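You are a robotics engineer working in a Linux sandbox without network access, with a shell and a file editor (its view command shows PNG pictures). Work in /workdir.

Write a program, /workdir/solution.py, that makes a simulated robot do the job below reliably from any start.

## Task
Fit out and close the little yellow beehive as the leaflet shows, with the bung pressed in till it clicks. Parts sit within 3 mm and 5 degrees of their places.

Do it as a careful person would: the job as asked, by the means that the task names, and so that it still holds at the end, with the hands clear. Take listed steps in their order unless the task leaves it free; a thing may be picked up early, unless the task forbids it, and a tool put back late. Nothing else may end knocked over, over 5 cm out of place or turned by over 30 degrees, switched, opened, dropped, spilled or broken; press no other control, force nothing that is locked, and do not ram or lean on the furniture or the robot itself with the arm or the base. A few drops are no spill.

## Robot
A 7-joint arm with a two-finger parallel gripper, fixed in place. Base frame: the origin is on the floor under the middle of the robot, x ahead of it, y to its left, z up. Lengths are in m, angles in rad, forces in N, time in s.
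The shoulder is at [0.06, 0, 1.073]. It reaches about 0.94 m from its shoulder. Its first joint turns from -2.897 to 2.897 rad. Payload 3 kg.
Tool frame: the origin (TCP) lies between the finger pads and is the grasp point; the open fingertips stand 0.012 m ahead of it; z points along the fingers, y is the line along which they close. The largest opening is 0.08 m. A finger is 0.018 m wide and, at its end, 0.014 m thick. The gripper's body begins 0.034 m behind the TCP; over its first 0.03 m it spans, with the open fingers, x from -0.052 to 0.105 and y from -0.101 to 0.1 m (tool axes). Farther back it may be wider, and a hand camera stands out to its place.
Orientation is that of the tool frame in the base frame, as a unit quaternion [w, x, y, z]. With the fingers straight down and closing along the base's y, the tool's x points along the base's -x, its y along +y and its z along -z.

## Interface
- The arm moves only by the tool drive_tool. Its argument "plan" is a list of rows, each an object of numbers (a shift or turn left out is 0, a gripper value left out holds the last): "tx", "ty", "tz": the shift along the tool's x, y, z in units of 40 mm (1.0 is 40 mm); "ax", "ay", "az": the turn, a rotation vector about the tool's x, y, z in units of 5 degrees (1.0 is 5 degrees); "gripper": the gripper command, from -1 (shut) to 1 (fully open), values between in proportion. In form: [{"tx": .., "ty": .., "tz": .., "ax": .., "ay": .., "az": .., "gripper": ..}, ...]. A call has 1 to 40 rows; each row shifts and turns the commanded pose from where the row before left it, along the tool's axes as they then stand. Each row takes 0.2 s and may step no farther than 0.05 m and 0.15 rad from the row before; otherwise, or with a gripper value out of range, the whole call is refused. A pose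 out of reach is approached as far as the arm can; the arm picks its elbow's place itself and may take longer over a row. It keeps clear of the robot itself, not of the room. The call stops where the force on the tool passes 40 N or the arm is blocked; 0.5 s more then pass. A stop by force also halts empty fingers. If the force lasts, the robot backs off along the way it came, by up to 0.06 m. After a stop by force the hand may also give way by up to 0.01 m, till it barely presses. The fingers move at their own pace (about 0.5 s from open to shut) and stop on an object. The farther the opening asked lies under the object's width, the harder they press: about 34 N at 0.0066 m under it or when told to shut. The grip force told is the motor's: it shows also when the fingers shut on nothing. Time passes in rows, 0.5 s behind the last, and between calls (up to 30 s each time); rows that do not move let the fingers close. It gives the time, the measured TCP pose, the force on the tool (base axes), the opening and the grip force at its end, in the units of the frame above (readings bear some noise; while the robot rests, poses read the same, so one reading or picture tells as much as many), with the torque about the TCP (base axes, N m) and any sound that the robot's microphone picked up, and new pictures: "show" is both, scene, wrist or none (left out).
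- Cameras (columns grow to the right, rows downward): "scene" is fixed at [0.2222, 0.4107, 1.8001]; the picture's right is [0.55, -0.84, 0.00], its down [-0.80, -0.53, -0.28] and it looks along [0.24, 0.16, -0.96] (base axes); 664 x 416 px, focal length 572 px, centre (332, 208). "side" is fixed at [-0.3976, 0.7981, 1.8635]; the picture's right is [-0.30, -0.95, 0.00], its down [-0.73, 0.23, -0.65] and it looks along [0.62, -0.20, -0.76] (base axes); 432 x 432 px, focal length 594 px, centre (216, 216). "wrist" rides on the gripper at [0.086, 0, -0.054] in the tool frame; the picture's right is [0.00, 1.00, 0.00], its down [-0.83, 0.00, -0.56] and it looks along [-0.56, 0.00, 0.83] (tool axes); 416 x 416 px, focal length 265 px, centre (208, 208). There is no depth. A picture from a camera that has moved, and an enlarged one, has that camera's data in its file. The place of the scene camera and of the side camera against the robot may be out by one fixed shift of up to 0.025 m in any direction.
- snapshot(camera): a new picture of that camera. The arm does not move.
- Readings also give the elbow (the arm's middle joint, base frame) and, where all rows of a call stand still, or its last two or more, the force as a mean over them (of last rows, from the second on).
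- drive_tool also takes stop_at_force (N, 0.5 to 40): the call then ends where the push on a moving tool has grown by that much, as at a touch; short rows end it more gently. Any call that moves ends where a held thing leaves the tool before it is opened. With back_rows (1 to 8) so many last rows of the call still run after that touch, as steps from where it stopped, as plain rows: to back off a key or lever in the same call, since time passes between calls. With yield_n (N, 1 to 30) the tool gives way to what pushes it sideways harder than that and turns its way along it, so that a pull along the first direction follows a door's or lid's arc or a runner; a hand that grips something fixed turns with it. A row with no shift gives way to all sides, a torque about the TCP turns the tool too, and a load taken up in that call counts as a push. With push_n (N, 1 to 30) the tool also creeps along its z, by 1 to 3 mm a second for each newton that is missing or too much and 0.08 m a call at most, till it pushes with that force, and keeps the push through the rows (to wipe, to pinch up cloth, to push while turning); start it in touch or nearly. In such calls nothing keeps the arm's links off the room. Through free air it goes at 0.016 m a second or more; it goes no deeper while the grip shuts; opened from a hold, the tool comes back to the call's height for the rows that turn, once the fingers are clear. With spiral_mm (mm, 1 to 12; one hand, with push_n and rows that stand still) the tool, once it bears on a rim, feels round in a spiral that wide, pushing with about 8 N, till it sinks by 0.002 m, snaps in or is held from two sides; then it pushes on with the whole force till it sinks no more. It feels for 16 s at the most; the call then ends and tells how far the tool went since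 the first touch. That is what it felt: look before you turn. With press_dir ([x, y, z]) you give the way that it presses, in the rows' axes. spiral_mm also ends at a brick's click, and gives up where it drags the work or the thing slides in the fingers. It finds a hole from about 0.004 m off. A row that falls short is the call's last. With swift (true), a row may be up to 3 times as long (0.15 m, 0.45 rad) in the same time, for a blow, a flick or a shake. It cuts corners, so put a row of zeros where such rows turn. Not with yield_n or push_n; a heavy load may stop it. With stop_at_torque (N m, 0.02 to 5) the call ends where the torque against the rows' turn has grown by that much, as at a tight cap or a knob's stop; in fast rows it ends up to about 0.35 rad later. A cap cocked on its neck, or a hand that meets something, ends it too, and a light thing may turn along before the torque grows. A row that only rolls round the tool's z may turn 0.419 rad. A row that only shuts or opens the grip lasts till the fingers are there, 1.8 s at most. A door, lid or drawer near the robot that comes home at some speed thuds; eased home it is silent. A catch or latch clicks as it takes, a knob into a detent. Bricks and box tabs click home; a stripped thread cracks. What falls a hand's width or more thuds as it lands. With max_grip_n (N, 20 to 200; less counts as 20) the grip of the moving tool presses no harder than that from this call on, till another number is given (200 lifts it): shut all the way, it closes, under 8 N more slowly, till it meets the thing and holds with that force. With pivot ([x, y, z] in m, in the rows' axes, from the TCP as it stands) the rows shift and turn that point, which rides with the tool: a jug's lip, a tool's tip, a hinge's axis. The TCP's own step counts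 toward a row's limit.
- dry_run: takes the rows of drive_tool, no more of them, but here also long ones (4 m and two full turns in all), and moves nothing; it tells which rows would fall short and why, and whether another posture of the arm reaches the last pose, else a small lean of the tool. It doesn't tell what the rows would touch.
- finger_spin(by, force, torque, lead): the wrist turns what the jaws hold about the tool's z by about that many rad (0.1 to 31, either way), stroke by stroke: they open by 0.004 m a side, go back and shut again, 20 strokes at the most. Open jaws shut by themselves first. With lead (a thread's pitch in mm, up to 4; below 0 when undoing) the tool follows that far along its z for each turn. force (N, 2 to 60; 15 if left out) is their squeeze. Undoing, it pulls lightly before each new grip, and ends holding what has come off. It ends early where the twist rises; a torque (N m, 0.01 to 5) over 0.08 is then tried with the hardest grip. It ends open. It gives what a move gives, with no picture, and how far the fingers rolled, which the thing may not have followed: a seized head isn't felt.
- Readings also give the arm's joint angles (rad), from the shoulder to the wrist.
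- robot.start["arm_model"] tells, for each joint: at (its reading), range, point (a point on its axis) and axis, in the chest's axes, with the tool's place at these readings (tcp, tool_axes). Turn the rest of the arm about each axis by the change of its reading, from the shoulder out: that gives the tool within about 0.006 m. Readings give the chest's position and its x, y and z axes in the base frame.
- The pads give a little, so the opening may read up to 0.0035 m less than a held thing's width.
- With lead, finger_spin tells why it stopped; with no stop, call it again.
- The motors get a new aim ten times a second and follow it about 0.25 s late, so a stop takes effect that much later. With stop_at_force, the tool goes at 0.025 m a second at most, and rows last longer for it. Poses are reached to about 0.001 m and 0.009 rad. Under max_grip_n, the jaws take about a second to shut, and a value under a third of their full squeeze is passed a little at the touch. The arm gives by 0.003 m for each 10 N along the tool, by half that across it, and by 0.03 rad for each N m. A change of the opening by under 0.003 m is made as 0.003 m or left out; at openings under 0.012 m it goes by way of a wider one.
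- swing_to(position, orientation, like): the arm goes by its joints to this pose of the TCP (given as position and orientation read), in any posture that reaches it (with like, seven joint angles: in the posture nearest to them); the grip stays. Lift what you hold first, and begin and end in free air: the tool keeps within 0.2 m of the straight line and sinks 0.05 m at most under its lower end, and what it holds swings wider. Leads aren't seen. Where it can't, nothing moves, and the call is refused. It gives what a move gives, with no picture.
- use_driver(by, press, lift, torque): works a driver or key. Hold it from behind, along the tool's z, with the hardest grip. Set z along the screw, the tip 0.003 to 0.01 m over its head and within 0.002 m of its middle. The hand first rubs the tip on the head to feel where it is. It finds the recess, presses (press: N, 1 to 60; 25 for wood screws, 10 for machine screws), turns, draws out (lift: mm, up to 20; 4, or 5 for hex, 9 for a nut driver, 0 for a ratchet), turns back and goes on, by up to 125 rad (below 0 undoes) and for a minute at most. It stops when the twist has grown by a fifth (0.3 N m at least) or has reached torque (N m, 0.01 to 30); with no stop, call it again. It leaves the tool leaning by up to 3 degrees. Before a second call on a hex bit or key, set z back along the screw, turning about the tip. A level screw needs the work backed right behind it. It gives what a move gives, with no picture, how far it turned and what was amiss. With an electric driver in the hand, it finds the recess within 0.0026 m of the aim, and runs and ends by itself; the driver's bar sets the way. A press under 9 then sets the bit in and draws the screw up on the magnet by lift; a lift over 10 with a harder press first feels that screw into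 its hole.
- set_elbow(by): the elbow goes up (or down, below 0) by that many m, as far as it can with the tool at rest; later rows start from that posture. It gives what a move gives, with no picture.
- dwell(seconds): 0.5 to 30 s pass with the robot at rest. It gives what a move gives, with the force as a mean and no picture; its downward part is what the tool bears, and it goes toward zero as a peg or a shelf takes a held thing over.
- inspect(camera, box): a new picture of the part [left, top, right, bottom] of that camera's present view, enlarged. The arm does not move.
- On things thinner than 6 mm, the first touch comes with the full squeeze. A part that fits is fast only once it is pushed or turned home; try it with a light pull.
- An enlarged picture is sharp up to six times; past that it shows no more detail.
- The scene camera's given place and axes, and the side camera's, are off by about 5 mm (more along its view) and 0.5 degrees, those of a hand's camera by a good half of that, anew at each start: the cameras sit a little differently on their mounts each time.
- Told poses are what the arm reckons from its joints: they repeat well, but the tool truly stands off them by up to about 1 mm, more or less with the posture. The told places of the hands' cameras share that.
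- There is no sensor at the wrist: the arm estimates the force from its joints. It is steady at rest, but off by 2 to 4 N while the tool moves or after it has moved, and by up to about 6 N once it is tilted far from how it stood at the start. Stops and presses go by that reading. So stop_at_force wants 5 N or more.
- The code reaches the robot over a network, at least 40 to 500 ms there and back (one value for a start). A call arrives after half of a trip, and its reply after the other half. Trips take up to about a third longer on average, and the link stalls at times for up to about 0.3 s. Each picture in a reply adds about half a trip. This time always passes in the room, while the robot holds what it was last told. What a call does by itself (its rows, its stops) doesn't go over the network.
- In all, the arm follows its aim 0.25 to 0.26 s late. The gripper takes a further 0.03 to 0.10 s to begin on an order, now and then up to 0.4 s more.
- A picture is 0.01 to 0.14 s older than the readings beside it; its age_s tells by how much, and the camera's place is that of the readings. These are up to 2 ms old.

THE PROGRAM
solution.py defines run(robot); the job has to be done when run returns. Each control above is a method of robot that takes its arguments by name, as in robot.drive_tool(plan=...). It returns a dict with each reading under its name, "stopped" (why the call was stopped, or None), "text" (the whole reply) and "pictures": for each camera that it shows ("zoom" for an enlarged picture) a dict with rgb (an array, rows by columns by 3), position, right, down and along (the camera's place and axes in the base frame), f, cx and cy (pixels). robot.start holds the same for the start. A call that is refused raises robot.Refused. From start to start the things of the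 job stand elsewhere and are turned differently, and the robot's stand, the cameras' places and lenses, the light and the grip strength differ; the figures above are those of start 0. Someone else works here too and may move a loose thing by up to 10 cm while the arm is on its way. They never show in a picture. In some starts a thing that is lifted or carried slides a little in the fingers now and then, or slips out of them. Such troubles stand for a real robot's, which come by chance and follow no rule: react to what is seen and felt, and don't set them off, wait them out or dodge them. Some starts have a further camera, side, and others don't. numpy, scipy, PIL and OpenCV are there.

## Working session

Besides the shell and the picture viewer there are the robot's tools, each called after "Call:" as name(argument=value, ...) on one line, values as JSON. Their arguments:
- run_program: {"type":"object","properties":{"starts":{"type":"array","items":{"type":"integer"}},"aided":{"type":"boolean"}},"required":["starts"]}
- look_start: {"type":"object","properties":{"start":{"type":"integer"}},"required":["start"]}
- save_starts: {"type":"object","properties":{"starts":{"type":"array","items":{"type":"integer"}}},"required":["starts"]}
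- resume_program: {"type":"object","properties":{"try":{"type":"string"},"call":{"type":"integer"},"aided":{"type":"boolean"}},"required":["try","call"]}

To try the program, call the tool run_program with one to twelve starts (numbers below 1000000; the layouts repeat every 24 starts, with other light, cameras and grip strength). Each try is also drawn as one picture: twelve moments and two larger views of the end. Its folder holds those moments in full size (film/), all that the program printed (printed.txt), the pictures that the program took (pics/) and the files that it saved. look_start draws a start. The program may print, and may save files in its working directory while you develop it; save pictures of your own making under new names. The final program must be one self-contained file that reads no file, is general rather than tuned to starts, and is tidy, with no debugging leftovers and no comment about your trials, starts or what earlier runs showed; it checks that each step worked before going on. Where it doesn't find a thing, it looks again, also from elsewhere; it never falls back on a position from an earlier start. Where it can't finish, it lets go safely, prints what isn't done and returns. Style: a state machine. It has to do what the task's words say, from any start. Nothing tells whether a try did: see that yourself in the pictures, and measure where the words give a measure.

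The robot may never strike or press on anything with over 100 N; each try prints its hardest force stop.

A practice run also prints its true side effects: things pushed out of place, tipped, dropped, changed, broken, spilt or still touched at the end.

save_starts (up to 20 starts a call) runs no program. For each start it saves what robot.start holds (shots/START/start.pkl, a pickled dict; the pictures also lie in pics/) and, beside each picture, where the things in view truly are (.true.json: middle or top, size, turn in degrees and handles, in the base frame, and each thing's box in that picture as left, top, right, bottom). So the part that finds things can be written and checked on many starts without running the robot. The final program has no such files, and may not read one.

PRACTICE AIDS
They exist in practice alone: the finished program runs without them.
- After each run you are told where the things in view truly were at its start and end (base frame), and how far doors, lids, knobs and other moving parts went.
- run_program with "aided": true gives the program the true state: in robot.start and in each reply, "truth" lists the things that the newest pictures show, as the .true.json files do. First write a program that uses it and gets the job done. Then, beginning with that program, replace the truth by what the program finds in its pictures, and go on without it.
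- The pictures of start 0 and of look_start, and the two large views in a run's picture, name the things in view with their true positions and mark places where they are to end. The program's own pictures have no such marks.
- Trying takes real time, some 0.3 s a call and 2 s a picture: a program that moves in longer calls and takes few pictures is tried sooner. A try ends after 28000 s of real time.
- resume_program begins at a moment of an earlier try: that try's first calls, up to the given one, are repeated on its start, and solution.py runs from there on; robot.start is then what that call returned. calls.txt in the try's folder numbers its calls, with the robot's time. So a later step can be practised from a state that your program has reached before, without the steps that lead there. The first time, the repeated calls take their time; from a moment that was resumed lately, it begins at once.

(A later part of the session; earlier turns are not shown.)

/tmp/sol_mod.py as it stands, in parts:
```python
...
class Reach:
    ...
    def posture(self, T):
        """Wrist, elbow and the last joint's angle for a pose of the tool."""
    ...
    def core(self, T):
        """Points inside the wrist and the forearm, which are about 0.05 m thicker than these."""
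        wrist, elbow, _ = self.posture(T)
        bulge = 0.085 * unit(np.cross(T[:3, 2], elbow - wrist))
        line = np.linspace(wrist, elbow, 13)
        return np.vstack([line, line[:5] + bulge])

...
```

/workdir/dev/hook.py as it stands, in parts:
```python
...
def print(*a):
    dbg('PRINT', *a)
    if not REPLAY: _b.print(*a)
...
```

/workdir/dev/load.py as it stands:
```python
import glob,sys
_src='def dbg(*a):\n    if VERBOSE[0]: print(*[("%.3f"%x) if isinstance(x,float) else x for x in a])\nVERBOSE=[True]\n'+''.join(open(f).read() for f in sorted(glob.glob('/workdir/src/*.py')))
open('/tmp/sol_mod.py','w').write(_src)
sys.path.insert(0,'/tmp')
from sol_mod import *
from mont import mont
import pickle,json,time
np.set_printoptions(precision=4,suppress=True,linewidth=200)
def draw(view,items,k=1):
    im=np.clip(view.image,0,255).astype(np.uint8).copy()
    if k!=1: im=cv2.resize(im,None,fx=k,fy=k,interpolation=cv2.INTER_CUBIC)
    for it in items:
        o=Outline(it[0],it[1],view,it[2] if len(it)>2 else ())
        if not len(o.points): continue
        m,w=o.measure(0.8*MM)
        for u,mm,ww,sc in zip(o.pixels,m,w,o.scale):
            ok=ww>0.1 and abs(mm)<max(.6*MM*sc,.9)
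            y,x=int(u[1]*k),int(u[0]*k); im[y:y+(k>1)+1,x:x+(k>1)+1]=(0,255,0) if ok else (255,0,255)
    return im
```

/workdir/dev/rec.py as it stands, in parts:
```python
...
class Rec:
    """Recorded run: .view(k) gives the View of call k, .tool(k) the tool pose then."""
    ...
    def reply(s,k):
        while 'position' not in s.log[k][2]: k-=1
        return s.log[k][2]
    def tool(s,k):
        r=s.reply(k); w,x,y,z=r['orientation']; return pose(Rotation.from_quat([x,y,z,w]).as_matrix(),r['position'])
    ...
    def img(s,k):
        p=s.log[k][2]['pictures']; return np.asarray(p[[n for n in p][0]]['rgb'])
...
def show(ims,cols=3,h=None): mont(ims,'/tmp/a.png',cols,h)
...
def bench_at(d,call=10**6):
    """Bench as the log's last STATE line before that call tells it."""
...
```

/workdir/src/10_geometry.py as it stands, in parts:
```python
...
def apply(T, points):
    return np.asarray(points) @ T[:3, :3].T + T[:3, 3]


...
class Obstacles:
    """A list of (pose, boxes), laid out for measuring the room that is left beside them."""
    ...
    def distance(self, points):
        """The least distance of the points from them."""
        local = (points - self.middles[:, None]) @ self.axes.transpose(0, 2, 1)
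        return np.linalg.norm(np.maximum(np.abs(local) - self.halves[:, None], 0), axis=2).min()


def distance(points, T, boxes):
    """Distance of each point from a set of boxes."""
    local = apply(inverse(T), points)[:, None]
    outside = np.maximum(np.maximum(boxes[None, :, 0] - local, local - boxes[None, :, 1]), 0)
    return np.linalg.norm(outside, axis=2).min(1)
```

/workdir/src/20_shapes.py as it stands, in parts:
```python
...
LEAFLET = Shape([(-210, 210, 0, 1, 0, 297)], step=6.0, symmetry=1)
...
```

Call:
run_program(starts=[96,97,98,99,100,101])

```text
start 96: the program ran to its end; ended at 981 s after 524 calls; force stops 0; side effects: none; picture: runs/040_start96/film.png
truly, at the start (base frame, m): comb frame middle [0.631, 0.496, 0.797], turned -40.0 degrees; comb frame middle [0.666, 0.465, 0.797], turned -40.0 degrees; comb frame middle [0.702, 0.435, 0.797], turned -40.0 degrees; comb frame middle [0.738, 0.404, 0.797], turned -40.0 degrees; queen excluder middle [0.501, 0.397, 0.789], turned -42.0 degrees; bee feeder middle [0.539, 0.309, 0.784], turned -51.0 degrees; entrance block middle [0.663, 0.28, 0.751], turned 172.0 degrees; crown board middle [0.305, 0.816, 0.75], turned -43.0 degrees; hive roof middle [0.169, 0.736, 0.768], turned -44.0 degrees; feed hole bung middle [0.586, 0.236, 0.749], turned -123.0 degrees; mating hive body middle [0.443, 0.585, 0.79], turned -45.0 degrees
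truly, at the end (base frame, m): comb frame middle [0.399, 0.653, 0.797], turned -46.0 degrees; comb frame middle [0.423, 0.63, 0.797], turned -46.0 degrees; comb frame middle [0.447, 0.605, 0.797], turned -45.0 degrees; comb frame middle [0.472, 0.581, 0.797], turned -46.0 degrees; queen excluder middle [0.487, 0.564, 0.794], turned -46.0 degrees; bee feeder middle [0.507, 0.544, 0.794], turned -46.0 degrees; entrance block middle [0.383, 0.567, 0.761], turned 134.0 degrees; crown board middle [0.457, 0.598, 0.85], turned -46.0 degrees; hive roof middle [0.456, 0.597, 0.858], turned -45.0 degrees; feed hole bung middle [0.457, 0.598, 0.849], turned -124.0 degrees; mating hive body middle [0.443, 0.584, 0.79], turned -46.0 degrees; excluder holder middle [0.502, 0.396, 0.751], turned -42.0 degrees; beehive leaflet middle [0.625, 0.766, 0.873], turned -45.0 degrees; frame holder middle [0.684, 0.45, 0.79], turned -40.0 degrees

start 97: the program ran to its end; ended at 874 s after 421 calls; force stops 0; side effects: none; picture: runs/040_start97/film.png
truly, at the start (base frame, m): comb frame middle [0.344, 0.506, 0.797], turned 136.0 degrees; comb frame middle [0.31, 0.539, 0.797], turned 136.0 degrees; comb frame middle [0.276, 0.571, 0.797], turned 136.0 degrees; comb frame middle [0.242, 0.604, 0.797], turned 136.0 degrees; queen excluder middle [0.464, 0.627, 0.789], turned 132.0 degrees; bee feeder middle [0.389, 0.668, 0.784], turned 127.0 degrees; entrance block middle [0.107, 0.577, 0.751], turned 10.0 degrees; crown board middle [0.64, 0.194, 0.75], turned 135.0 degrees; hive roof middle [0.792, 0.261, 0.768], turned 131.0 degrees; feed hole bung middle [0.271, 0.721, 0.749], turned 46.0 degrees; beehive leaflet middle [0.33, 0.259, 0.873],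 turned 135.0 degrees; mating hive body middle [0.511, 0.441, 0.79], turned 135.0 degrees; frame holder middle [0.293, 0.555, 0.79], turned 136.0 degrees
truly, at the end (base frame, m): comb frame middle [0.552, 0.366, 0.797], turned 134.0 degrees; comb frame middle [0.529, 0.391, 0.797], turned 134.0 degrees; comb frame middle [0.505, 0.416, 0.797], turned 134.0 degrees; comb frame middle [0.482, 0.44, 0.797], turned 134.0 degrees; queen excluder middle [0.466, 0.457, 0.794], turned 134.0 degrees; bee feeder middle [0.447, 0.477, 0.794], turned 134.0 degrees; entrance block middle [0.575, 0.457, 0.764], turned -44.0 degrees; crown board middle [0.64, 0.194, 0.75], turned 135.0 degrees; hive roof middle [0.792, 0.261, 0.768], turned 131.0 degrees; feed hole bung middle [0.271, 0.721, 0.749], turned 46.0 degrees; mating hive body middle [0.51, 0.437, 0.79], turned 134.0 degrees; beehive leaflet middle [0.327, 0.259, 0.873], turned 135.0 degrees; excluder holder middle [0.462, 0.629, 0.751], turned 132.0 degrees; frame holder middle [0.293, 0.555, 0.79], turned 136.0 degrees
Not done: entrance block, crown board, bung, roof

start 98: the program ran to its end; ended at 798 s after 457 calls; force stops 0; side effects: none; picture: runs/040_start98/film.png
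truly, at the start (base frame, m): comb frame middle [0.656, 0.487, 0.797], turned -47.0 degrees; comb frame middle [0.688, 0.453, 0.797], turned -47.0 degrees; comb frame middle [0.72, 0.419, 0.797], turned -47.0 degrees; comb frame middle [0.752, 0.384, 0.797], turned -47.0 degrees; queen excluder middle [0.545, 0.382, 0.789], turned -50.0 degrees; bee feeder middle [0.596, 0.326, 0.784], turned -46.0 degrees; entrance block middle [0.597, 0.224, 0.751], turned 74.0 degrees; crown board middle [0.338, 0.772, 0.75], turned -49.0 degrees; hive roof middle [0.207, 0.678, 0.768], turned -47.0 degrees; feed hole bung middle [0.649, 0.289, 0.749], turned 29.0 degrees
truly, at the end (base frame, m): comb frame middle [0.435, 0.62, 0.797], turned -45.0 degrees; comb frame middle [0.458, 0.596, 0.797], turned -45.0 degrees; comb frame middle [0.483, 0.571, 0.797], turned -45.0 degrees; comb frame middle [0.507, 0.548, 0.797], turned -45.0 degrees; queen excluder middle [0.523, 0.53, 0.794], turned -45.0 degrees; bee feeder middle [0.542, 0.511, 0.794], turned -45.0 degrees; entrance block middle [0.419, 0.533, 0.761], turned 135.0 degrees; crown board middle [0.491, 0.562, 0.85], turned -46.0 degrees; hive roof middle [0.492, 0.563, 0.858], turned -46.0 degrees; feed hole bung middle [0.491, 0.562, 0.849], turned 28.0 degrees; mating hive body middle [0.478, 0.55, 0.79], turned -45.0 degrees; excluder holder middle [0.546, 0.38, 0.751], turned -50.0 degrees; beehive leaflet middle [0.66, 0.731, 0.873], turned -45.0 degrees; frame holder middle [0.705, 0.436, 0.79], turned -47.0 degrees

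start 99: the program ran to its end; ended at 931 s after 516 calls; force stops 0; side effects: none; picture: runs/040_start99/film.png
truly, at the start (base frame, m): comb frame middle [0.556, 0.442, 0.797], turned -49.0 degrees; comb frame middle [0.587, 0.407, 0.797], turned -49.0 degrees; comb frame middle [0.618, 0.371, 0.797], turned -49.0 degrees; comb frame middle [0.649, 0.336, 0.797], turned -49.0 degrees; queen excluder middle [0.427, 0.332, 0.789], turned -54.0 degrees; bee feeder middle [0.545, 0.228, 0.784], turned -51.0 degrees; entrance block middle [0.556, 0.157, 0.751], turned 52.0 degrees; crown board middle [0.282, 0.803, 0.75], turned -34.0 degrees; hive roof middle [0.144, 0.637, 0.768], turned -42.0 degrees; feed hole bung middle [0.791, 0.368, 0.749], turned 115.0 degrees
truly, at the end (base frame, m): comb frame middle [0.329, 0.584, 0.797], turned -45.0 degrees; comb frame middle [0.352, 0.56, 0.797], turned -45.0 degrees; comb frame middle [0.376, 0.535, 0.797], turned -45.0 degrees; comb frame middle [0.401, 0.512, 0.797], turned -45.0 degrees; queen excluder middle [0.418, 0.495, 0.794], turned -45.0 degrees; bee feeder middle [0.436, 0.476, 0.794], turned -45.0 degrees; entrance block middle [0.312, 0.497, 0.761], turned 135.0 degrees; crown board middle [0.386, 0.527, 0.85], turned -45.0 degrees; hive roof middle [0.386, 0.526, 0.858], turned -45.0 degrees; feed hole bung middle [0.386, 0.527, 0.849], turned 115.0 degrees; mating hive body middle [0.372, 0.514, 0.79], turned -45.0 degrees; excluder holder middle [0.428, 0.331, 0.751], turned -54.0 degrees; beehive leaflet middle [0.616, 0.637, 0.873], turned -45.0 degrees; frame holder middle [0.597, 0.395, 0.79], turned -49.0 degrees

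start 100: the program ran to its end; ended at 941 s after 504 calls; force stops 0; side effects: none; picture: runs/040_start100/film.png
truly, at the start (base frame, m): comb frame middle [0.284, 0.565, 0.797], turned 138.0 degrees; comb frame middle [0.249, 0.597, 0.797], turned 138.0 degrees; comb frame middle [0.214, 0.628, 0.797], turned 138.0 degrees; comb frame middle [0.179, 0.66, 0.797], turned 138.0 degrees; queen excluder middle [0.364, 0.73, 0.789], turned 161.0 degrees; bee feeder middle [0.275, 0.828, 0.784], turned -92.0 degrees; entrance block middle [0.499, 0.622, 0.751], turned 148.0 degrees; crown board middle [0.603, 0.25, 0.75], turned 139.0 degrees; hive roof middle [0.727, 0.356, 0.768], turned 130.0 degrees; feed hole bung middle [0.174, 0.771, 0.749], turned -93.0 degrees; beehive leaflet middle [0.259, 0.33, 0.873], turned 135.0 degrees; mating hive body middle [0.441, 0.511, 0.79], turned 135.0 degrees; frame holder middle [0.232, 0.613, 0.79], turned 138.0 degrees; excluder holder middle [0.362, 0.73, 0.751], turned 161.0 degrees
truly, at the end (base frame, m): comb frame middle [0.485, 0.442, 0.797], turned 135.0 degrees; comb frame middle [0.461, 0.466, 0.797], turned 135.0 degrees; comb frame middle [0.436, 0.49, 0.797], turned 135.0 degrees; comb frame middle [0.413, 0.515, 0.797], turned 135.0 degrees; queen excluder middle [0.395, 0.531, 0.794], turned 135.0 degrees; bee feeder middle [0.377, 0.55, 0.794], turned -45.0 degrees; entrance block middle [0.501, 0.528, 0.761], turned -45.0 degrees; crown board middle [0.428, 0.497, 0.85], turned 135.0 degrees; hive roof middle [0.428, 0.498, 0.858], turned 135.0 degrees; feed hole bung middle [0.428, 0.497, 0.849], turned -93.0 degrees; beehive leaflet middle [0.259, 0.33, 0.873],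 turned 135.0 degrees; mating hive body middle [0.441, 0.511, 0.79], turned 135.0 degrees; frame holder middle [0.232, 0.613, 0.79], turned 138.0 degrees; excluder holder middle [0.362, 0.73, 0.751], turned 161.0 degrees

start 101: the program ran to its end; ended at 1759 s after 772 calls; force stops 0; side effects: none; picture: runs/040_start101/film.png
truly, at the start (base frame, m): comb frame middle [0.808, -0.084, 0.797], turned -90.0 degrees; comb frame middle [0.808, -0.131, 0.797], turned -90.0 degrees; comb frame middle [0.809, -0.178, 0.797], turned -90.0 degrees; comb frame middle [0.809, -0.225, 0.797], turned -90.0 degrees; queen excluder middle [0.643, -0.061, 0.789], turned -90.0 degrees; bee feeder middle [0.61, -0.147, 0.784], turned -115.0 degrees; entrance block middle [0.894, -0.304, 0.751], turned -88.0 degrees; crown board middle [0.808, 0.359, 0.75], turned -94.0 degrees; hive roof middle [0.628, 0.361, 0.768], turned -90.0 degrees; feed hole bung middle [0.617, -0.242, 0.749], turned -44.0 degrees
truly, at the end (base frame, m): comb frame middle [0.75, 0.182, 0.797], turned -91.0 degrees; comb frame middle [0.749, 0.148, 0.797], turned -91.0 degrees; comb frame middle [0.748, 0.113, 0.797], turned -91.0 degrees; comb frame middle [0.747, 0.08, 0.797], turned -91.0 degrees; queen excluder middle [0.746, 0.056, 0.794], turned -91.0 degrees; bee feeder middle [0.746, 0.029, 0.794], turned -91.0 degrees; entrance block middle [0.675, 0.133, 0.761], turned -91.0 degrees; crown board middle [0.749, 0.101, 0.85], turned -91.0 degrees; hive roof middle [0.748, 0.102, 0.858], turned -91.0 degrees; feed hole bung middle [0.749, 0.101, 0.849], turned -45.0 degrees; mating hive body middle [0.73, 0.102, 0.79], turned -91.0 degrees; excluder holder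 middle [0.643, -0.063, 0.751], turned -90.0 degrees; beehive leaflet middle [0.988, 0.142, 0.873], turned -90.0 degrees; frame holder middle [0.808, -0.156, 0.79], turned -90.0 degrees
```

```bash
cd /workdir/dev; python ev.py 040; grep -v "cand\|STATE" ../runs/040_start97/log.txt | awk -F'[][]' '$2>=285' | cut -c1-190 | head -150
```

```text
040_start96 525  HELD1@57 INSERT FAILED@57 INSERT FAILED@69 INSERT FAILED@81 SEARCH@478
040_start97 422  HELD1@46 HELD1@226 HELD1@233 HELD1@237 INSERT FAILED@328 INSERT FAILED@347 INSERT FAILED@358 HELD1@362 HELD1@365 INSERT FAILED@365 INSERT FAILED@381 OFFSEAT!@407 FOUND!@420 PRINT@420
040_start98 458  
040_start99 517  SLIPPED@212 thud@462 SLIPPED@462 FOUND!@477 HELD1@496
040_start100 505  REVIEW entrance block@334 HELD1@357
040_start101 773  SLIPPED@131 HELD1@292 CLEARING!@315 SLIPPED@382 FOUND!@398 HELD1@418 FOUND!@445 FOUND!@489 INSERT FAILED@513 INSERT FAILED@520 INSERT FAILED@527 INSERT FAILED@534 INSERT FAILED@541 SLIPPED@627 FOUND!@642
[288] mouth True [-0.1  0.6 14.  -0.   0.1 -0.4]
[288] down True [-0.1  0.6 14.  -0.   0.1 -0.4] [-0.5  0.6  1.5]
[288] == RELEASE comb frame 4
[290] == CHECK comb frame 4
[290] travel 19 [224. 224. 224.]
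[292] follow hive body 0.938 [-0.5 -0.4 -0.3 -0.  -0.   0. ] seen 0.779
[292] CHECK comb frame 4 0.990 [ 0.2  0.9  0.   0.  -0.   0.1] rival 0.985 [-2.1  0.7  2.7  0.2  0.3  0.2]
[292] travel 25 [224. 224. 224.]
[294] follow hive body 0.967 [ 0.6  0.5  0.1 -0.  -0.   0. ] seen 0.711
[294] CHECK comb frame 4 1.000 [-0.   0.3  0.2 -0.   0.   0. ] rival 0.990 [-0.2  0.6  0.7  0.1 -0.   0.1]
[294] == GLANCE entrance block
[300] == CHOOSE entrance block
[300] plan 4.418 [ -0.  -12.4  27.6] tilt 24 entry [ 0. -0.  0.  0. -0.  0.] drop 0.000
[300] == LOCATE entrance block
[300] travel 44 [382. 170. 170.]
[305] follow entrance block 0.967 [ 0.4 -1.1  0.   0.   0.  -1. ] seen 1.000
[305] == GRASP entrance block
[307] follow entrance block 1.000 [ 0.4  0.1  0.3 -0.   0.  -0.1] seen 1.000
[317] at grasp [-0.08 -0.29 -0.57 -0.08 -0.24  0.24] [ 1.1 -0.9  2.7]
[318] shut 48.800 [-0.12 -0.29 -0.48 -0.08 -0.24  0.24] [ 1.2 -0.8  2.7]
[319] == CARRY entrance block
[319] travel 72 [ 71. 155. 151.]
[322] == INSERT entrance block
[325] held 0.780 [ 0.3 -0.   1.6  0.1 -0.1  0. ]
[325] follow hive body 0.902 [ 0.5  0.7  0.   0.  -0.   0.1] seen 0.398
[326]    STOP stopped in row 28: the force on the tool changed by as much as was asked; the commanded pose now lies on the row's line, as far along as the tool got [0.582, 0.4649, 0.8049] [1
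[326] mouth False [-1.8  0.5 25.2  0.2 -0.  -0.6]
[326] down False [-1.8  0.5 25.2  0.2 -0.  -0.6] [1.5 1.8 0.8]
[328] held 0.000 [ 0.3 -0.   1.6  0.1 -0.1  0. ]
[328] INSERT FAILED 25.249
[329] == INSERT entrance block
[332] held 0.899 [ 0.7  0.1  0.7  0.1 -2.7 -0.1]
[332] follow hive body 0.923 [-0.1 -0.   0.2  0.  -0.  -0.1] seen 0.454
[335] held 0.873 [ 0.1  0.2  0.3  0.1 -2.6 -0.1]
[335] follow hive body 0.955 [ 0.2  0.  -0.1 -0.  -0.  -0. ] seen 0.410
[344] mouth True [ 1.1 -0.3  7.7 -0.3 -0.2 -0.3]
[345]    STOP stopped in row 4: the arm was blocked (upper arm on something outside); the commanded pose is now the measured one [0.5802, 0.4687, 0.7887] [-0.1, 0.5, 1.0]
[345] down False [ 2.6 -1.9 10.  -0.5 -0.5 -0.3] [-0.1  0.5  1. ]
[347] held 0.000 [ 0.1  0.2  0.3  0.1 -2.6 -0.1]
[347] INSERT FAILED 9.958
[348] == INSERT entrance block
[351] held 0.885 [ 1.1  0.2  0.9  0.2 -5.1 -0.1]
[351] adjust hive body 0.944 [ 0.1  0.2  0.1  0.  -0.  -0.1]
[355] held 0.492 [ 0.2  0.1  2.5  0.3 -5.  -0. ]
[355] adjust hive body 0.963 [-0.2 -0.3  0.2  0.  -0.   0. ]
[356]    STOP stopped in row 20: the force on the tool changed by as much as was asked; the commanded pose now lies on the row's line, as far along as the tool got [0.5806, 0.4662, 0.8277] [
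[356] mouth False [ 0.5  0.5 48.6 -1.1 -0.2  0. ]
[356] down False [ 0.5  0.5 48.6 -1.1 -0.2  0. ] [1.9 1.2 2.9]
[358] held 0.800 [-0.3  0.2  1.4  0.2 -5.1 -0.1]
[358] INSERT FAILED 47.519
[359] == INSERT entrance block
[362] HELD1 0.441 [-3.9  0.2  3.9  0.1 -5.1 -0.1]
[362] adjust hive body 0.965 [-0.2  0.9  0.   0.  -0.  -0.4]
[363]    STOP stopped in row 24: the arm was blocked (upper arm on something outside); the commanded pose is now the measured one [0.5839, 0.4662, 0.8375] [2.7, 2.2, 2.4]
[363] mouth False [-1.  -4.  57.3 -1.4 -0.  -0.1]
[363] down False [-1.  -4.  57.3 -1.4 -0.  -0.1] [2.7 2.2 2.4]
[365] HELD1 0.603 [-2.2  0.2  2.8  0.3 -5.1 -0.1]
[365] INSERT FAILED 55.163
[366] == INSERT entrance block
[369] held 0.496 [-2.3  0.2  2.8  0.2 -5.1 -0.1]
[369] adjust hive body 0.960 [ 0.   0.2 -0.2  0.  -0.  -0.1]
[378] mouth True [-0.3 -0.3  7.2 -1.6  0.1  0.2]
[379]    STOP stopped in row 6: the force on the tool changed by as much as was asked; the commanded pose now lies on the row's line, as far along as the tool got [0.5797, 0.4633, 0.7867] [4
[379] down False [-0.1 -0.4  4.5 -1.7  0.   0.1] [4.3 3.4 2.7]
[381] held 0.000 [-2.2  0.2  2.8  0.3 -5.1 -0.1]
[381] INSERT FAILED 4.474
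[382] == INSERT entrance block
[385] held 0.321 [-0.4  0.2  3.6  0.2 -5.1 -0.1]
[385] adjust hive body 0.952 [-0.4  1.9 -0.1  0.  -0.  -0.5]
[394] mouth True [-0.3 -3.2 11.  -2.1 -0.6 -0. ]
[395]    STOP stopped in row 3: the force on the tool changed by as much as was asked; the commanded pose now lies on the row's line, as far along as the tool got [0.5812, 0.4624, 0.7915] [2
[395] down False [-0.2 -3.3  9.3 -2.2 -0.7 -0. ] [2.7 1.1 1.7]
[397] held 0.000 [-2.2  0.2  2.8  0.3 -5.1 -0.1]
[397] == RELEASE entrance block
[399] == CHECK entrance block
[399] travel 36 [162. 162. 170.]
[402] follow hive body 0.855 [-0.6  0.1 -0.2 -0.1  0.  -0. ] seen 0.767
[402] CHECK entrance block 0.196 [ 0.4 -3.3 -0.  -0.  -0.  -2.6] rival 0.521 [-0.7 -7.5  3.7 -2.6 -0.   2.4]
[402] travel 54 [170. 170. 170.]
[405] follow hive body 0.848 [ 0.9 -0.1 -0.  -0.   0.   0.1] seen 0.503
[405] CHECK entrance block 0.279 [-1.9  0.1 -0.   0.  -0.   0.2] rival 0.499 [-0.2 -7.4  3.3 -3.4 -0.2  2.1]
[405] travel 36 [170. 170. 170.]
[407] follow hive body 0.871 [ 0.4  0.2  0.2  0.1 -0.   0. ] seen 0.425
[407] CHECK entrance block 0.253 [-1.9  0.2 -0.   0.  -0.   0.4] rival 0.638 [ 0.1 -7.7  2.8 -6.2 -1.2  1.5]
[407] OFFSEAT!
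[407] == RECOVER entrance block
[414] HUNT entrance block [[[-0.69357, -0.72039, -7e-05, 0.57082], [0.72039, -0.69357, -0.00143, 0.45273], [0.00098, -0.00104, 1.0, 0.75051]], [[-0.69328, -0.72046, -0.01748, 0.573], [0.7205
[414] travel 40 [382. 170. 170.]
[416] follow hive body 0.838 [ 0.4 -0.2  0.1  0.   0.   0. ] seen 0.793
[416] travel 27 [170. 170. 170.]
[418] follow hive body 0.831 [-0.   0.1  0.2 -0.  -0.   0. ] seen 0.490
[418] travel 39 [170. 170. 170.]
[420] follow hive body 0.820 [ 0.1  0.2  0.2  0.  -0.   0. ] seen 0.472
[420]    singly 0.820 [0.8019759217674813, 0.8432834005893621, 0.7749825336716392]
[420] FOUND! 0.820 0.354 [-29.9 -89.8  25.9 -99.2  -1.7   0.9] middle [0.5755 0.4576 0.7648] lean 99.295
[420] == CHOOSE entrance block
[420] == MAKE_ROOM entrance block
[420] == GIVE_UP entrance block
[420] PRINT Not done: entrance block, crown board, bung, roof
[420] == FINISH entrance block
[421] cpu 137.384
```

View /workdir/runs/040_start97/film.png

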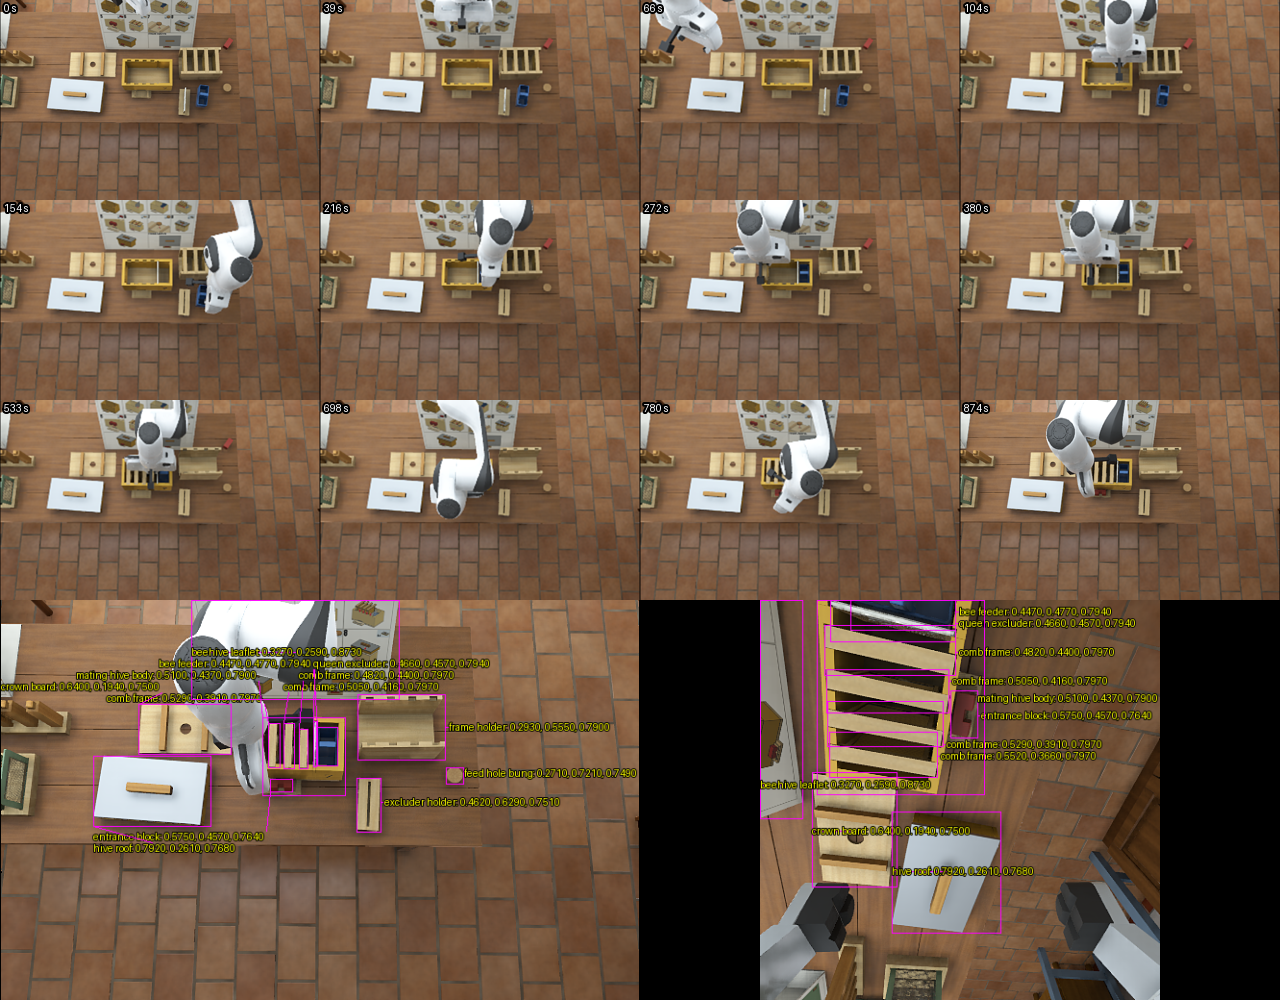

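```bash
cd /workdir/dev; cat rec.py; cat > /tmp/x.py <<'EOF'
from rec import *
r=Rec('040_start97')
for k in (300,318,321,322,323,326,329,332,344,345,356,363,379,395):
    c=r.log[k]; print(k,c[0],c[2].get('joint angles'),c[2].get('elbow'),c[2]['position'])
print(r.log[0][2]['chest position'])
EOF
PYTHONPATH=.:$PYTHONPATH python /tmp/x.py; grep "  at" ../runs/040_start97/log.txt | head -3
```

```text
from load import *
import re
class Rec:
    """Recorded run: .view(k) gives the View of call k, .tool(k) the tool pose then."""
    def __init__(s,d):
        if not d.startswith('/'): d=(glob.glob('/workdir/runs/%s'%d)+glob.glob('/workdir/runs/%s_*'%d))[0]
        s.d=d; s.log=sum((pickle.load(open(f,'rb')) for f in sorted(glob.glob(d+'/rec*.pkl'))),[]); s.txt=open(d+'/log.txt').read()
        m=re.findall(r'mount \[([^\]]*)\]',s.txt)
        s.mount=nudged(np.eye(4),np.eye(4),np.array(m[-1].split(),float)*MM_DEG) if m else np.eye(4)
    def reply(s,k):
        while 'position' not in s.log[k][2]: k-=1
        return s.log[k][2]
    def tool(s,k):
        r=s.reply(k); w,x,y,z=r['orientation']; return pose(Rotation.from_quat([x,y,z,w]).as_matrix(),r['position'])
    def view(s,k):
        p=s.log[k][2]['pictures']; name=[n for n in p][0]
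        if name=='scene': return View(p[name])
        return View(p[name],s.mount,[(s.tool(k),fingers(s.reply(k)['width'])+[[-1.5*MM],[1.5*MM]]*np.array([1,0,1]))])
    def pics(s): return [k for k,c in enumerate(s.log) if c[0] in('snapshot','inspect')]
    def truth(s,k,name):
        while k>=0:
            t=[x for x in (s.log[k][2].get('truth') or []) if x['name']==name]
            if t: return t
            k-=1
    def img(s,k):
        p=s.log[k][2]['pictures']; return np.asarray(p[[n for n in p][0]]['rgb'])
    def T(s,k,name,near=None):
        t=s.truth(k,name); 
        if near is not None: t=sorted(t,key=lambda x:np.linalg.norm(np.array(x['centre'])-near))
        return t[0]
def show(ims,cols=3,h=None): mont(ims,'/tmp/a.png',cols,h)
class _R: pass
def bench_at(d,call=10**6):
    """Bench as the log's last STATE line before that call tells it."""
    d=(glob.glob('/workdir/runs/%s'%d)+glob.glob('/workdir/runs/%s_*'%d))[0]; txt=open(d+'/log.txt').read()
    m=[x for x in re.finditer(r'\[(\d+)\] STATE (.*)',txt) if int(x[1])<=call][-1]
    r=_R(); r.start=pickle.load(open('/workdir/shots/0/start.pkl','rb'))
    if glob.glob(d+'/rec*.pkl'): r.start=pickle.load(open(sorted(glob.glob(d+'/rec*.pkl'))[0],'rb'))[0][2]
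    b=Bench(Arm(r)); names={t.name:t for t in [b.table,*b.things]}; st=eval(m[2])
    mm=re.findall(r'mount \[([^\]]*)\]',txt); b.arm.mount=nudged(np.eye(4),np.eye(4),np.array(mm[-1].split(),float)*MM_DEG)
    P={n:None if T is None else pose(Rotation.from_matrix(np.array(T)[:,:3]).as_matrix(),np.array(T)[:,3]) for n,h,T in st}
    for n,h,T in st:
        b.lodge(names[n],names.get(h),None if T is None else (inverse(P[h]) if h else np.eye(4))@P[n])
    first=eval(re.search(r'STATE (.*)',txt)[1]); c=np.vstack([names[n].shape.corners(inverse(b.table.pose)@np.vstack([T,[0,0,0,1]])) for n,h,T in first if h=='table' and n!='leaflet' and T])
    b.extent=ConvexHull(c[:,:2]).equations
    return b
[19]   at hive body (array([0.4986, 0.4281, 0.7406]), np.float64(135.1))
[19]   at leaflet (array([0.3928, 0.3289, 0.7406]), np.float64(137.1))
[19]   at queen excluder (array([0.4627, 0.6295, 0.7456]), np.float64(132.0))Traceback (most recent call last):
  File "/tmp/x.py", line 4, in <module>
    c=r.log[k]; print(k,c[0],c[2].get('joint angles'),c[2].get('elbow'),c[2]['position'])
                                                                        ~~~~^^^^^^^^^^^^
KeyError: 'position'
```

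```bash
cd /workdir/dev; cat > /tmp/x.py <<'EOF'
from rec import *
r=Rec('040_start97'); b=bench_at('040_start97',310)
leaf=Obstacles([(b.leaflet.pose,LEAFLET.hull)])
print('leaf top',apply(b.leaflet.pose,[(-.21,0,.297),(0,0,.297),(.21,0,.297),(0,0,.1485)]))
for k in (300,318,321,322,323,326,329,332,344,345,356,363,379,395):
    c=r.reply(k); T=r.tool(k); w,e,s=b.arm.reach.posture(T)
    print(k,np.round(c.get('joint angles'),2),np.round(c.get('elbow'),3),np.round(e,3),'core %.3f'%leaf.distance(b.arm.reach.core(T)),'upper %.3f'%leaf.distance(np.linspace(b.arm.reach.shoulder,c['elbow'],10)), 'fore %.3f'%leaf.distance(np.linspace(w,c['elbow'],30)))
print(r.log[0][2]['chest position'], b.arm.reach.shoulder)
EOF
PYTHONPATH=.:$PYTHONPATH python /tmp/x.py; ls ../runs/040_start97/film; grep -l "upper arm\|forearm" ../runs/0[234]*/log.txt
```

```text
leaf top [[0.4548 0.0872 1.0052]
 [0.301  0.2301 1.0052]
 [0.1471 0.3731 1.0052]
 [0.3469 0.2795 0.8729]]
300 [ 1.43 -0.15  0.06  2.23  0.01  0.68 -3.13] [0.06  0.034 1.398] [0.063 0.034 1.398] core 0.285 upper 0.339 fore 0.285
318 [ 1.81  0.83 -0.34  1.65  0.18  1.11 -0.32] [0.018 0.284 1.229] [0.074 0.283 1.236] core 0.142 upper 0.269 fore 0.153
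321 [ 1.47  0.7  -0.56  1.59  0.28  1.33 -0.34] [0.13  0.25  1.271] [0.192 0.212 1.284] core 0.209 upper 0.268 fore 0.207
322 [ 0.98  1.1  -0.53  0.85  0.41  1.7  -0.2 ] [0.269 0.238 1.152] [0.293 0.21  1.163] core 0.154 upper 0.147 fore 0.145
323 [ 0.98  1.11 -0.53  0.85  0.41  1.68 -0.2 ] [0.27  0.238 1.149] [0.294 0.211 1.159] core 0.150 upper 0.144 fore 0.141
326 [ 0.98  1.23 -0.53  0.86  0.46  1.58 -0.2 ] [0.273 0.244 1.113] [0.3   0.216 1.124] core 0.113 upper 0.108 fore 0.103
329 [ 0.99  1.11 -0.54  0.86  0.42  1.69 -0.2 ] [0.269 0.239 1.151] [0.294 0.21  1.162] core 0.153 upper 0.146 fore 0.143
332 [ 0.97  1.13 -0.53  0.81  0.42  1.71 -0.19] [0.273 0.238 1.143] [0.295 0.212 1.153] core 0.145 upper 0.138 fore 0.136
344 [ 0.92  1.32 -0.48  0.69  0.43  1.66 -0.17] [0.286 0.236 1.079] [0.302 0.219 1.088] core 0.080 upper 0.074 fore 0.072
345 [ 0.92  1.32 -0.48  0.68  0.43  1.66 -0.17] [0.286 0.235 1.08 ] [0.302 0.219 1.088] core 0.080 upper 0.075 fore 0.073
356 [ 0.86  1.31 -0.38  0.58  0.32  1.78 -0.13] [0.295 0.227 1.081] [0.302 0.219 1.084] core 0.079 upper 0.076 fore 0.075
363 [ 0.72  1.3   0.03  0.52 -0.04  1.8  -0.04] [0.303 0.218 1.077] [0.303 0.218 1.068] core 0.063 upper 0.072 fore 0.072
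379 [ 0.72  1.29  0.04  0.67 -0.05  1.66 -0.03] [0.304 0.217 1.08 ] [0.303 0.218 1.079] core 0.073 upper 0.075 fore 0.073
395 [ 0.71  1.27  0.05  0.7  -0.04  1.64 -0.03] [0.306 0.215 1.089] [0.304 0.217 1.089] core 0.082 upper 0.084 fore 0.081
[0.0, 0.0, 1.073] [0.06  0.    1.073]
00_0s.png
01_39s.png
02_66s.png
03_104s.png
04_154s.png
05_216s.png
06_272s.png
07_380s.png
08_533s.png
09_698s.png
10_780s.png
11_874s.png
../runs/032_start38/log.txt
../runs/040_start97/log.txt
```

```bash
cd /workdir/dev; cat > /tmp/x.py <<'EOF'
from rec import *
r=Rec('040_start97')
ks=[324,325,331,332,350,351,384,385,396,397,402,407]
show([r.img(k) for k in ks],4,330)
for k in range(323,346):
    c=r.log[k]
    if c[0]=='drive_tool': print(k,len(c[1]['plan']),c[2]['position'],c[2]['force'],c[2]['elbow'],c[2]['width'])
print(r.log[326][2]['text'][:900])
EOF
PYTHONPATH=.:$PYTHONPATH python /tmp/x.py
```

```text
323 2 [0.5843, 0.4669, 0.8834] [1.1, -0.1, 2.3] [0.27, 0.238, 1.1489] 0.0486
326 30 [0.582, 0.4649, 0.8049] [1.5, 1.8, 0.8] [0.273, 0.2439, 1.1129] 0.0486
329 16 [0.5824, 0.4649, 0.885] [2.3, 1.4, 0.6] [0.269, 0.239, 1.1509] 0.0486
330 2 [0.5836, 0.4684, 0.885] [1.2, 0.2, 0.4] [0.273, 0.2381, 1.1429] 0.0486
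333 2 [0.584, 0.4682, 0.8838] [0.5, 1.2, 2.2] [0.293, 0.226, 1.1029] 0.0486
336 31 [0.5807, 0.4682, 0.7969] [2.5, -0.2, 2.0] [0.2878, 0.234, 1.08] 0.0486
337 1 [0.5819, 0.4652, 0.7927] [3.7, 3.2, 2.3] [0.2869, 0.2341, 1.08] 0.0486
338 1 [0.5822, 0.4648, 0.7908] [2.2, 4.3, 0.8] [0.2869, 0.2351, 1.0809] 0.0486
339 1 [0.5818, 0.4652, 0.7886] [3.5, 1.6, 1.4] [0.287, 0.235, 1.0799] 0.0486
340 1 [0.5818, 0.4651, 0.7883] [4.2, 1.5, 2.1] [0.287, 0.235, 1.0799] 0.0486
341 1 [0.5811, 0.4659, 0.7875] [4.3, 2.4, 2.4] [0.286, 0.2351, 1.0801] 0.0486
342 1 [0.5804, 0.4664, 0.7867] [4.0, 1.6, 1.8] [0.2861, 0.2348, 1.079] 0.0486
343 1 [0.5802, 0.4666, 0.7865] [4.0, 1.6, 1.7] [0.2861, 0.236, 1.0791] 0.0486
344 1 [0.5801, 0.4667, 0.7864] [3.9, 1.6, 1.7] [0.2861, 0.236, 1.0791] 0.0486
345 10 [0.5802, 0.4687, 0.7887] [-0.1, 0.5, 1.0] [0.2858, 0.235, 1.0801] 0.0486
clock: 634.3
position: [0.582, 0.4649, 0.8049]
orientation: [-0.195, -0.37, 0.905, -0.078]
force: [1.5, 1.8, 0.8]
ft_torque: [-0.11, -0.14, 0.06]
width: 0.0486
gripper_force: 39.6
joint angles: [0.984, 1.225, -0.534, 0.855, 0.459, 1.585, -0.204]
elbow: [0.273, 0.2439, 1.1129]
joints allow a turn about the tool's z of: [2.269, -3.665]
chest position: [0.0, 0.0, 1.073]
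chest axes: [[1.0, 0.0, 0.0], [0.0, 1.0, 0.0], [0.0, 0.0, 1.0]]
stopped in row 28: the force on the tool changed by as much as was asked; the commanded pose now lies on the row's line, as far along as the tool got
```

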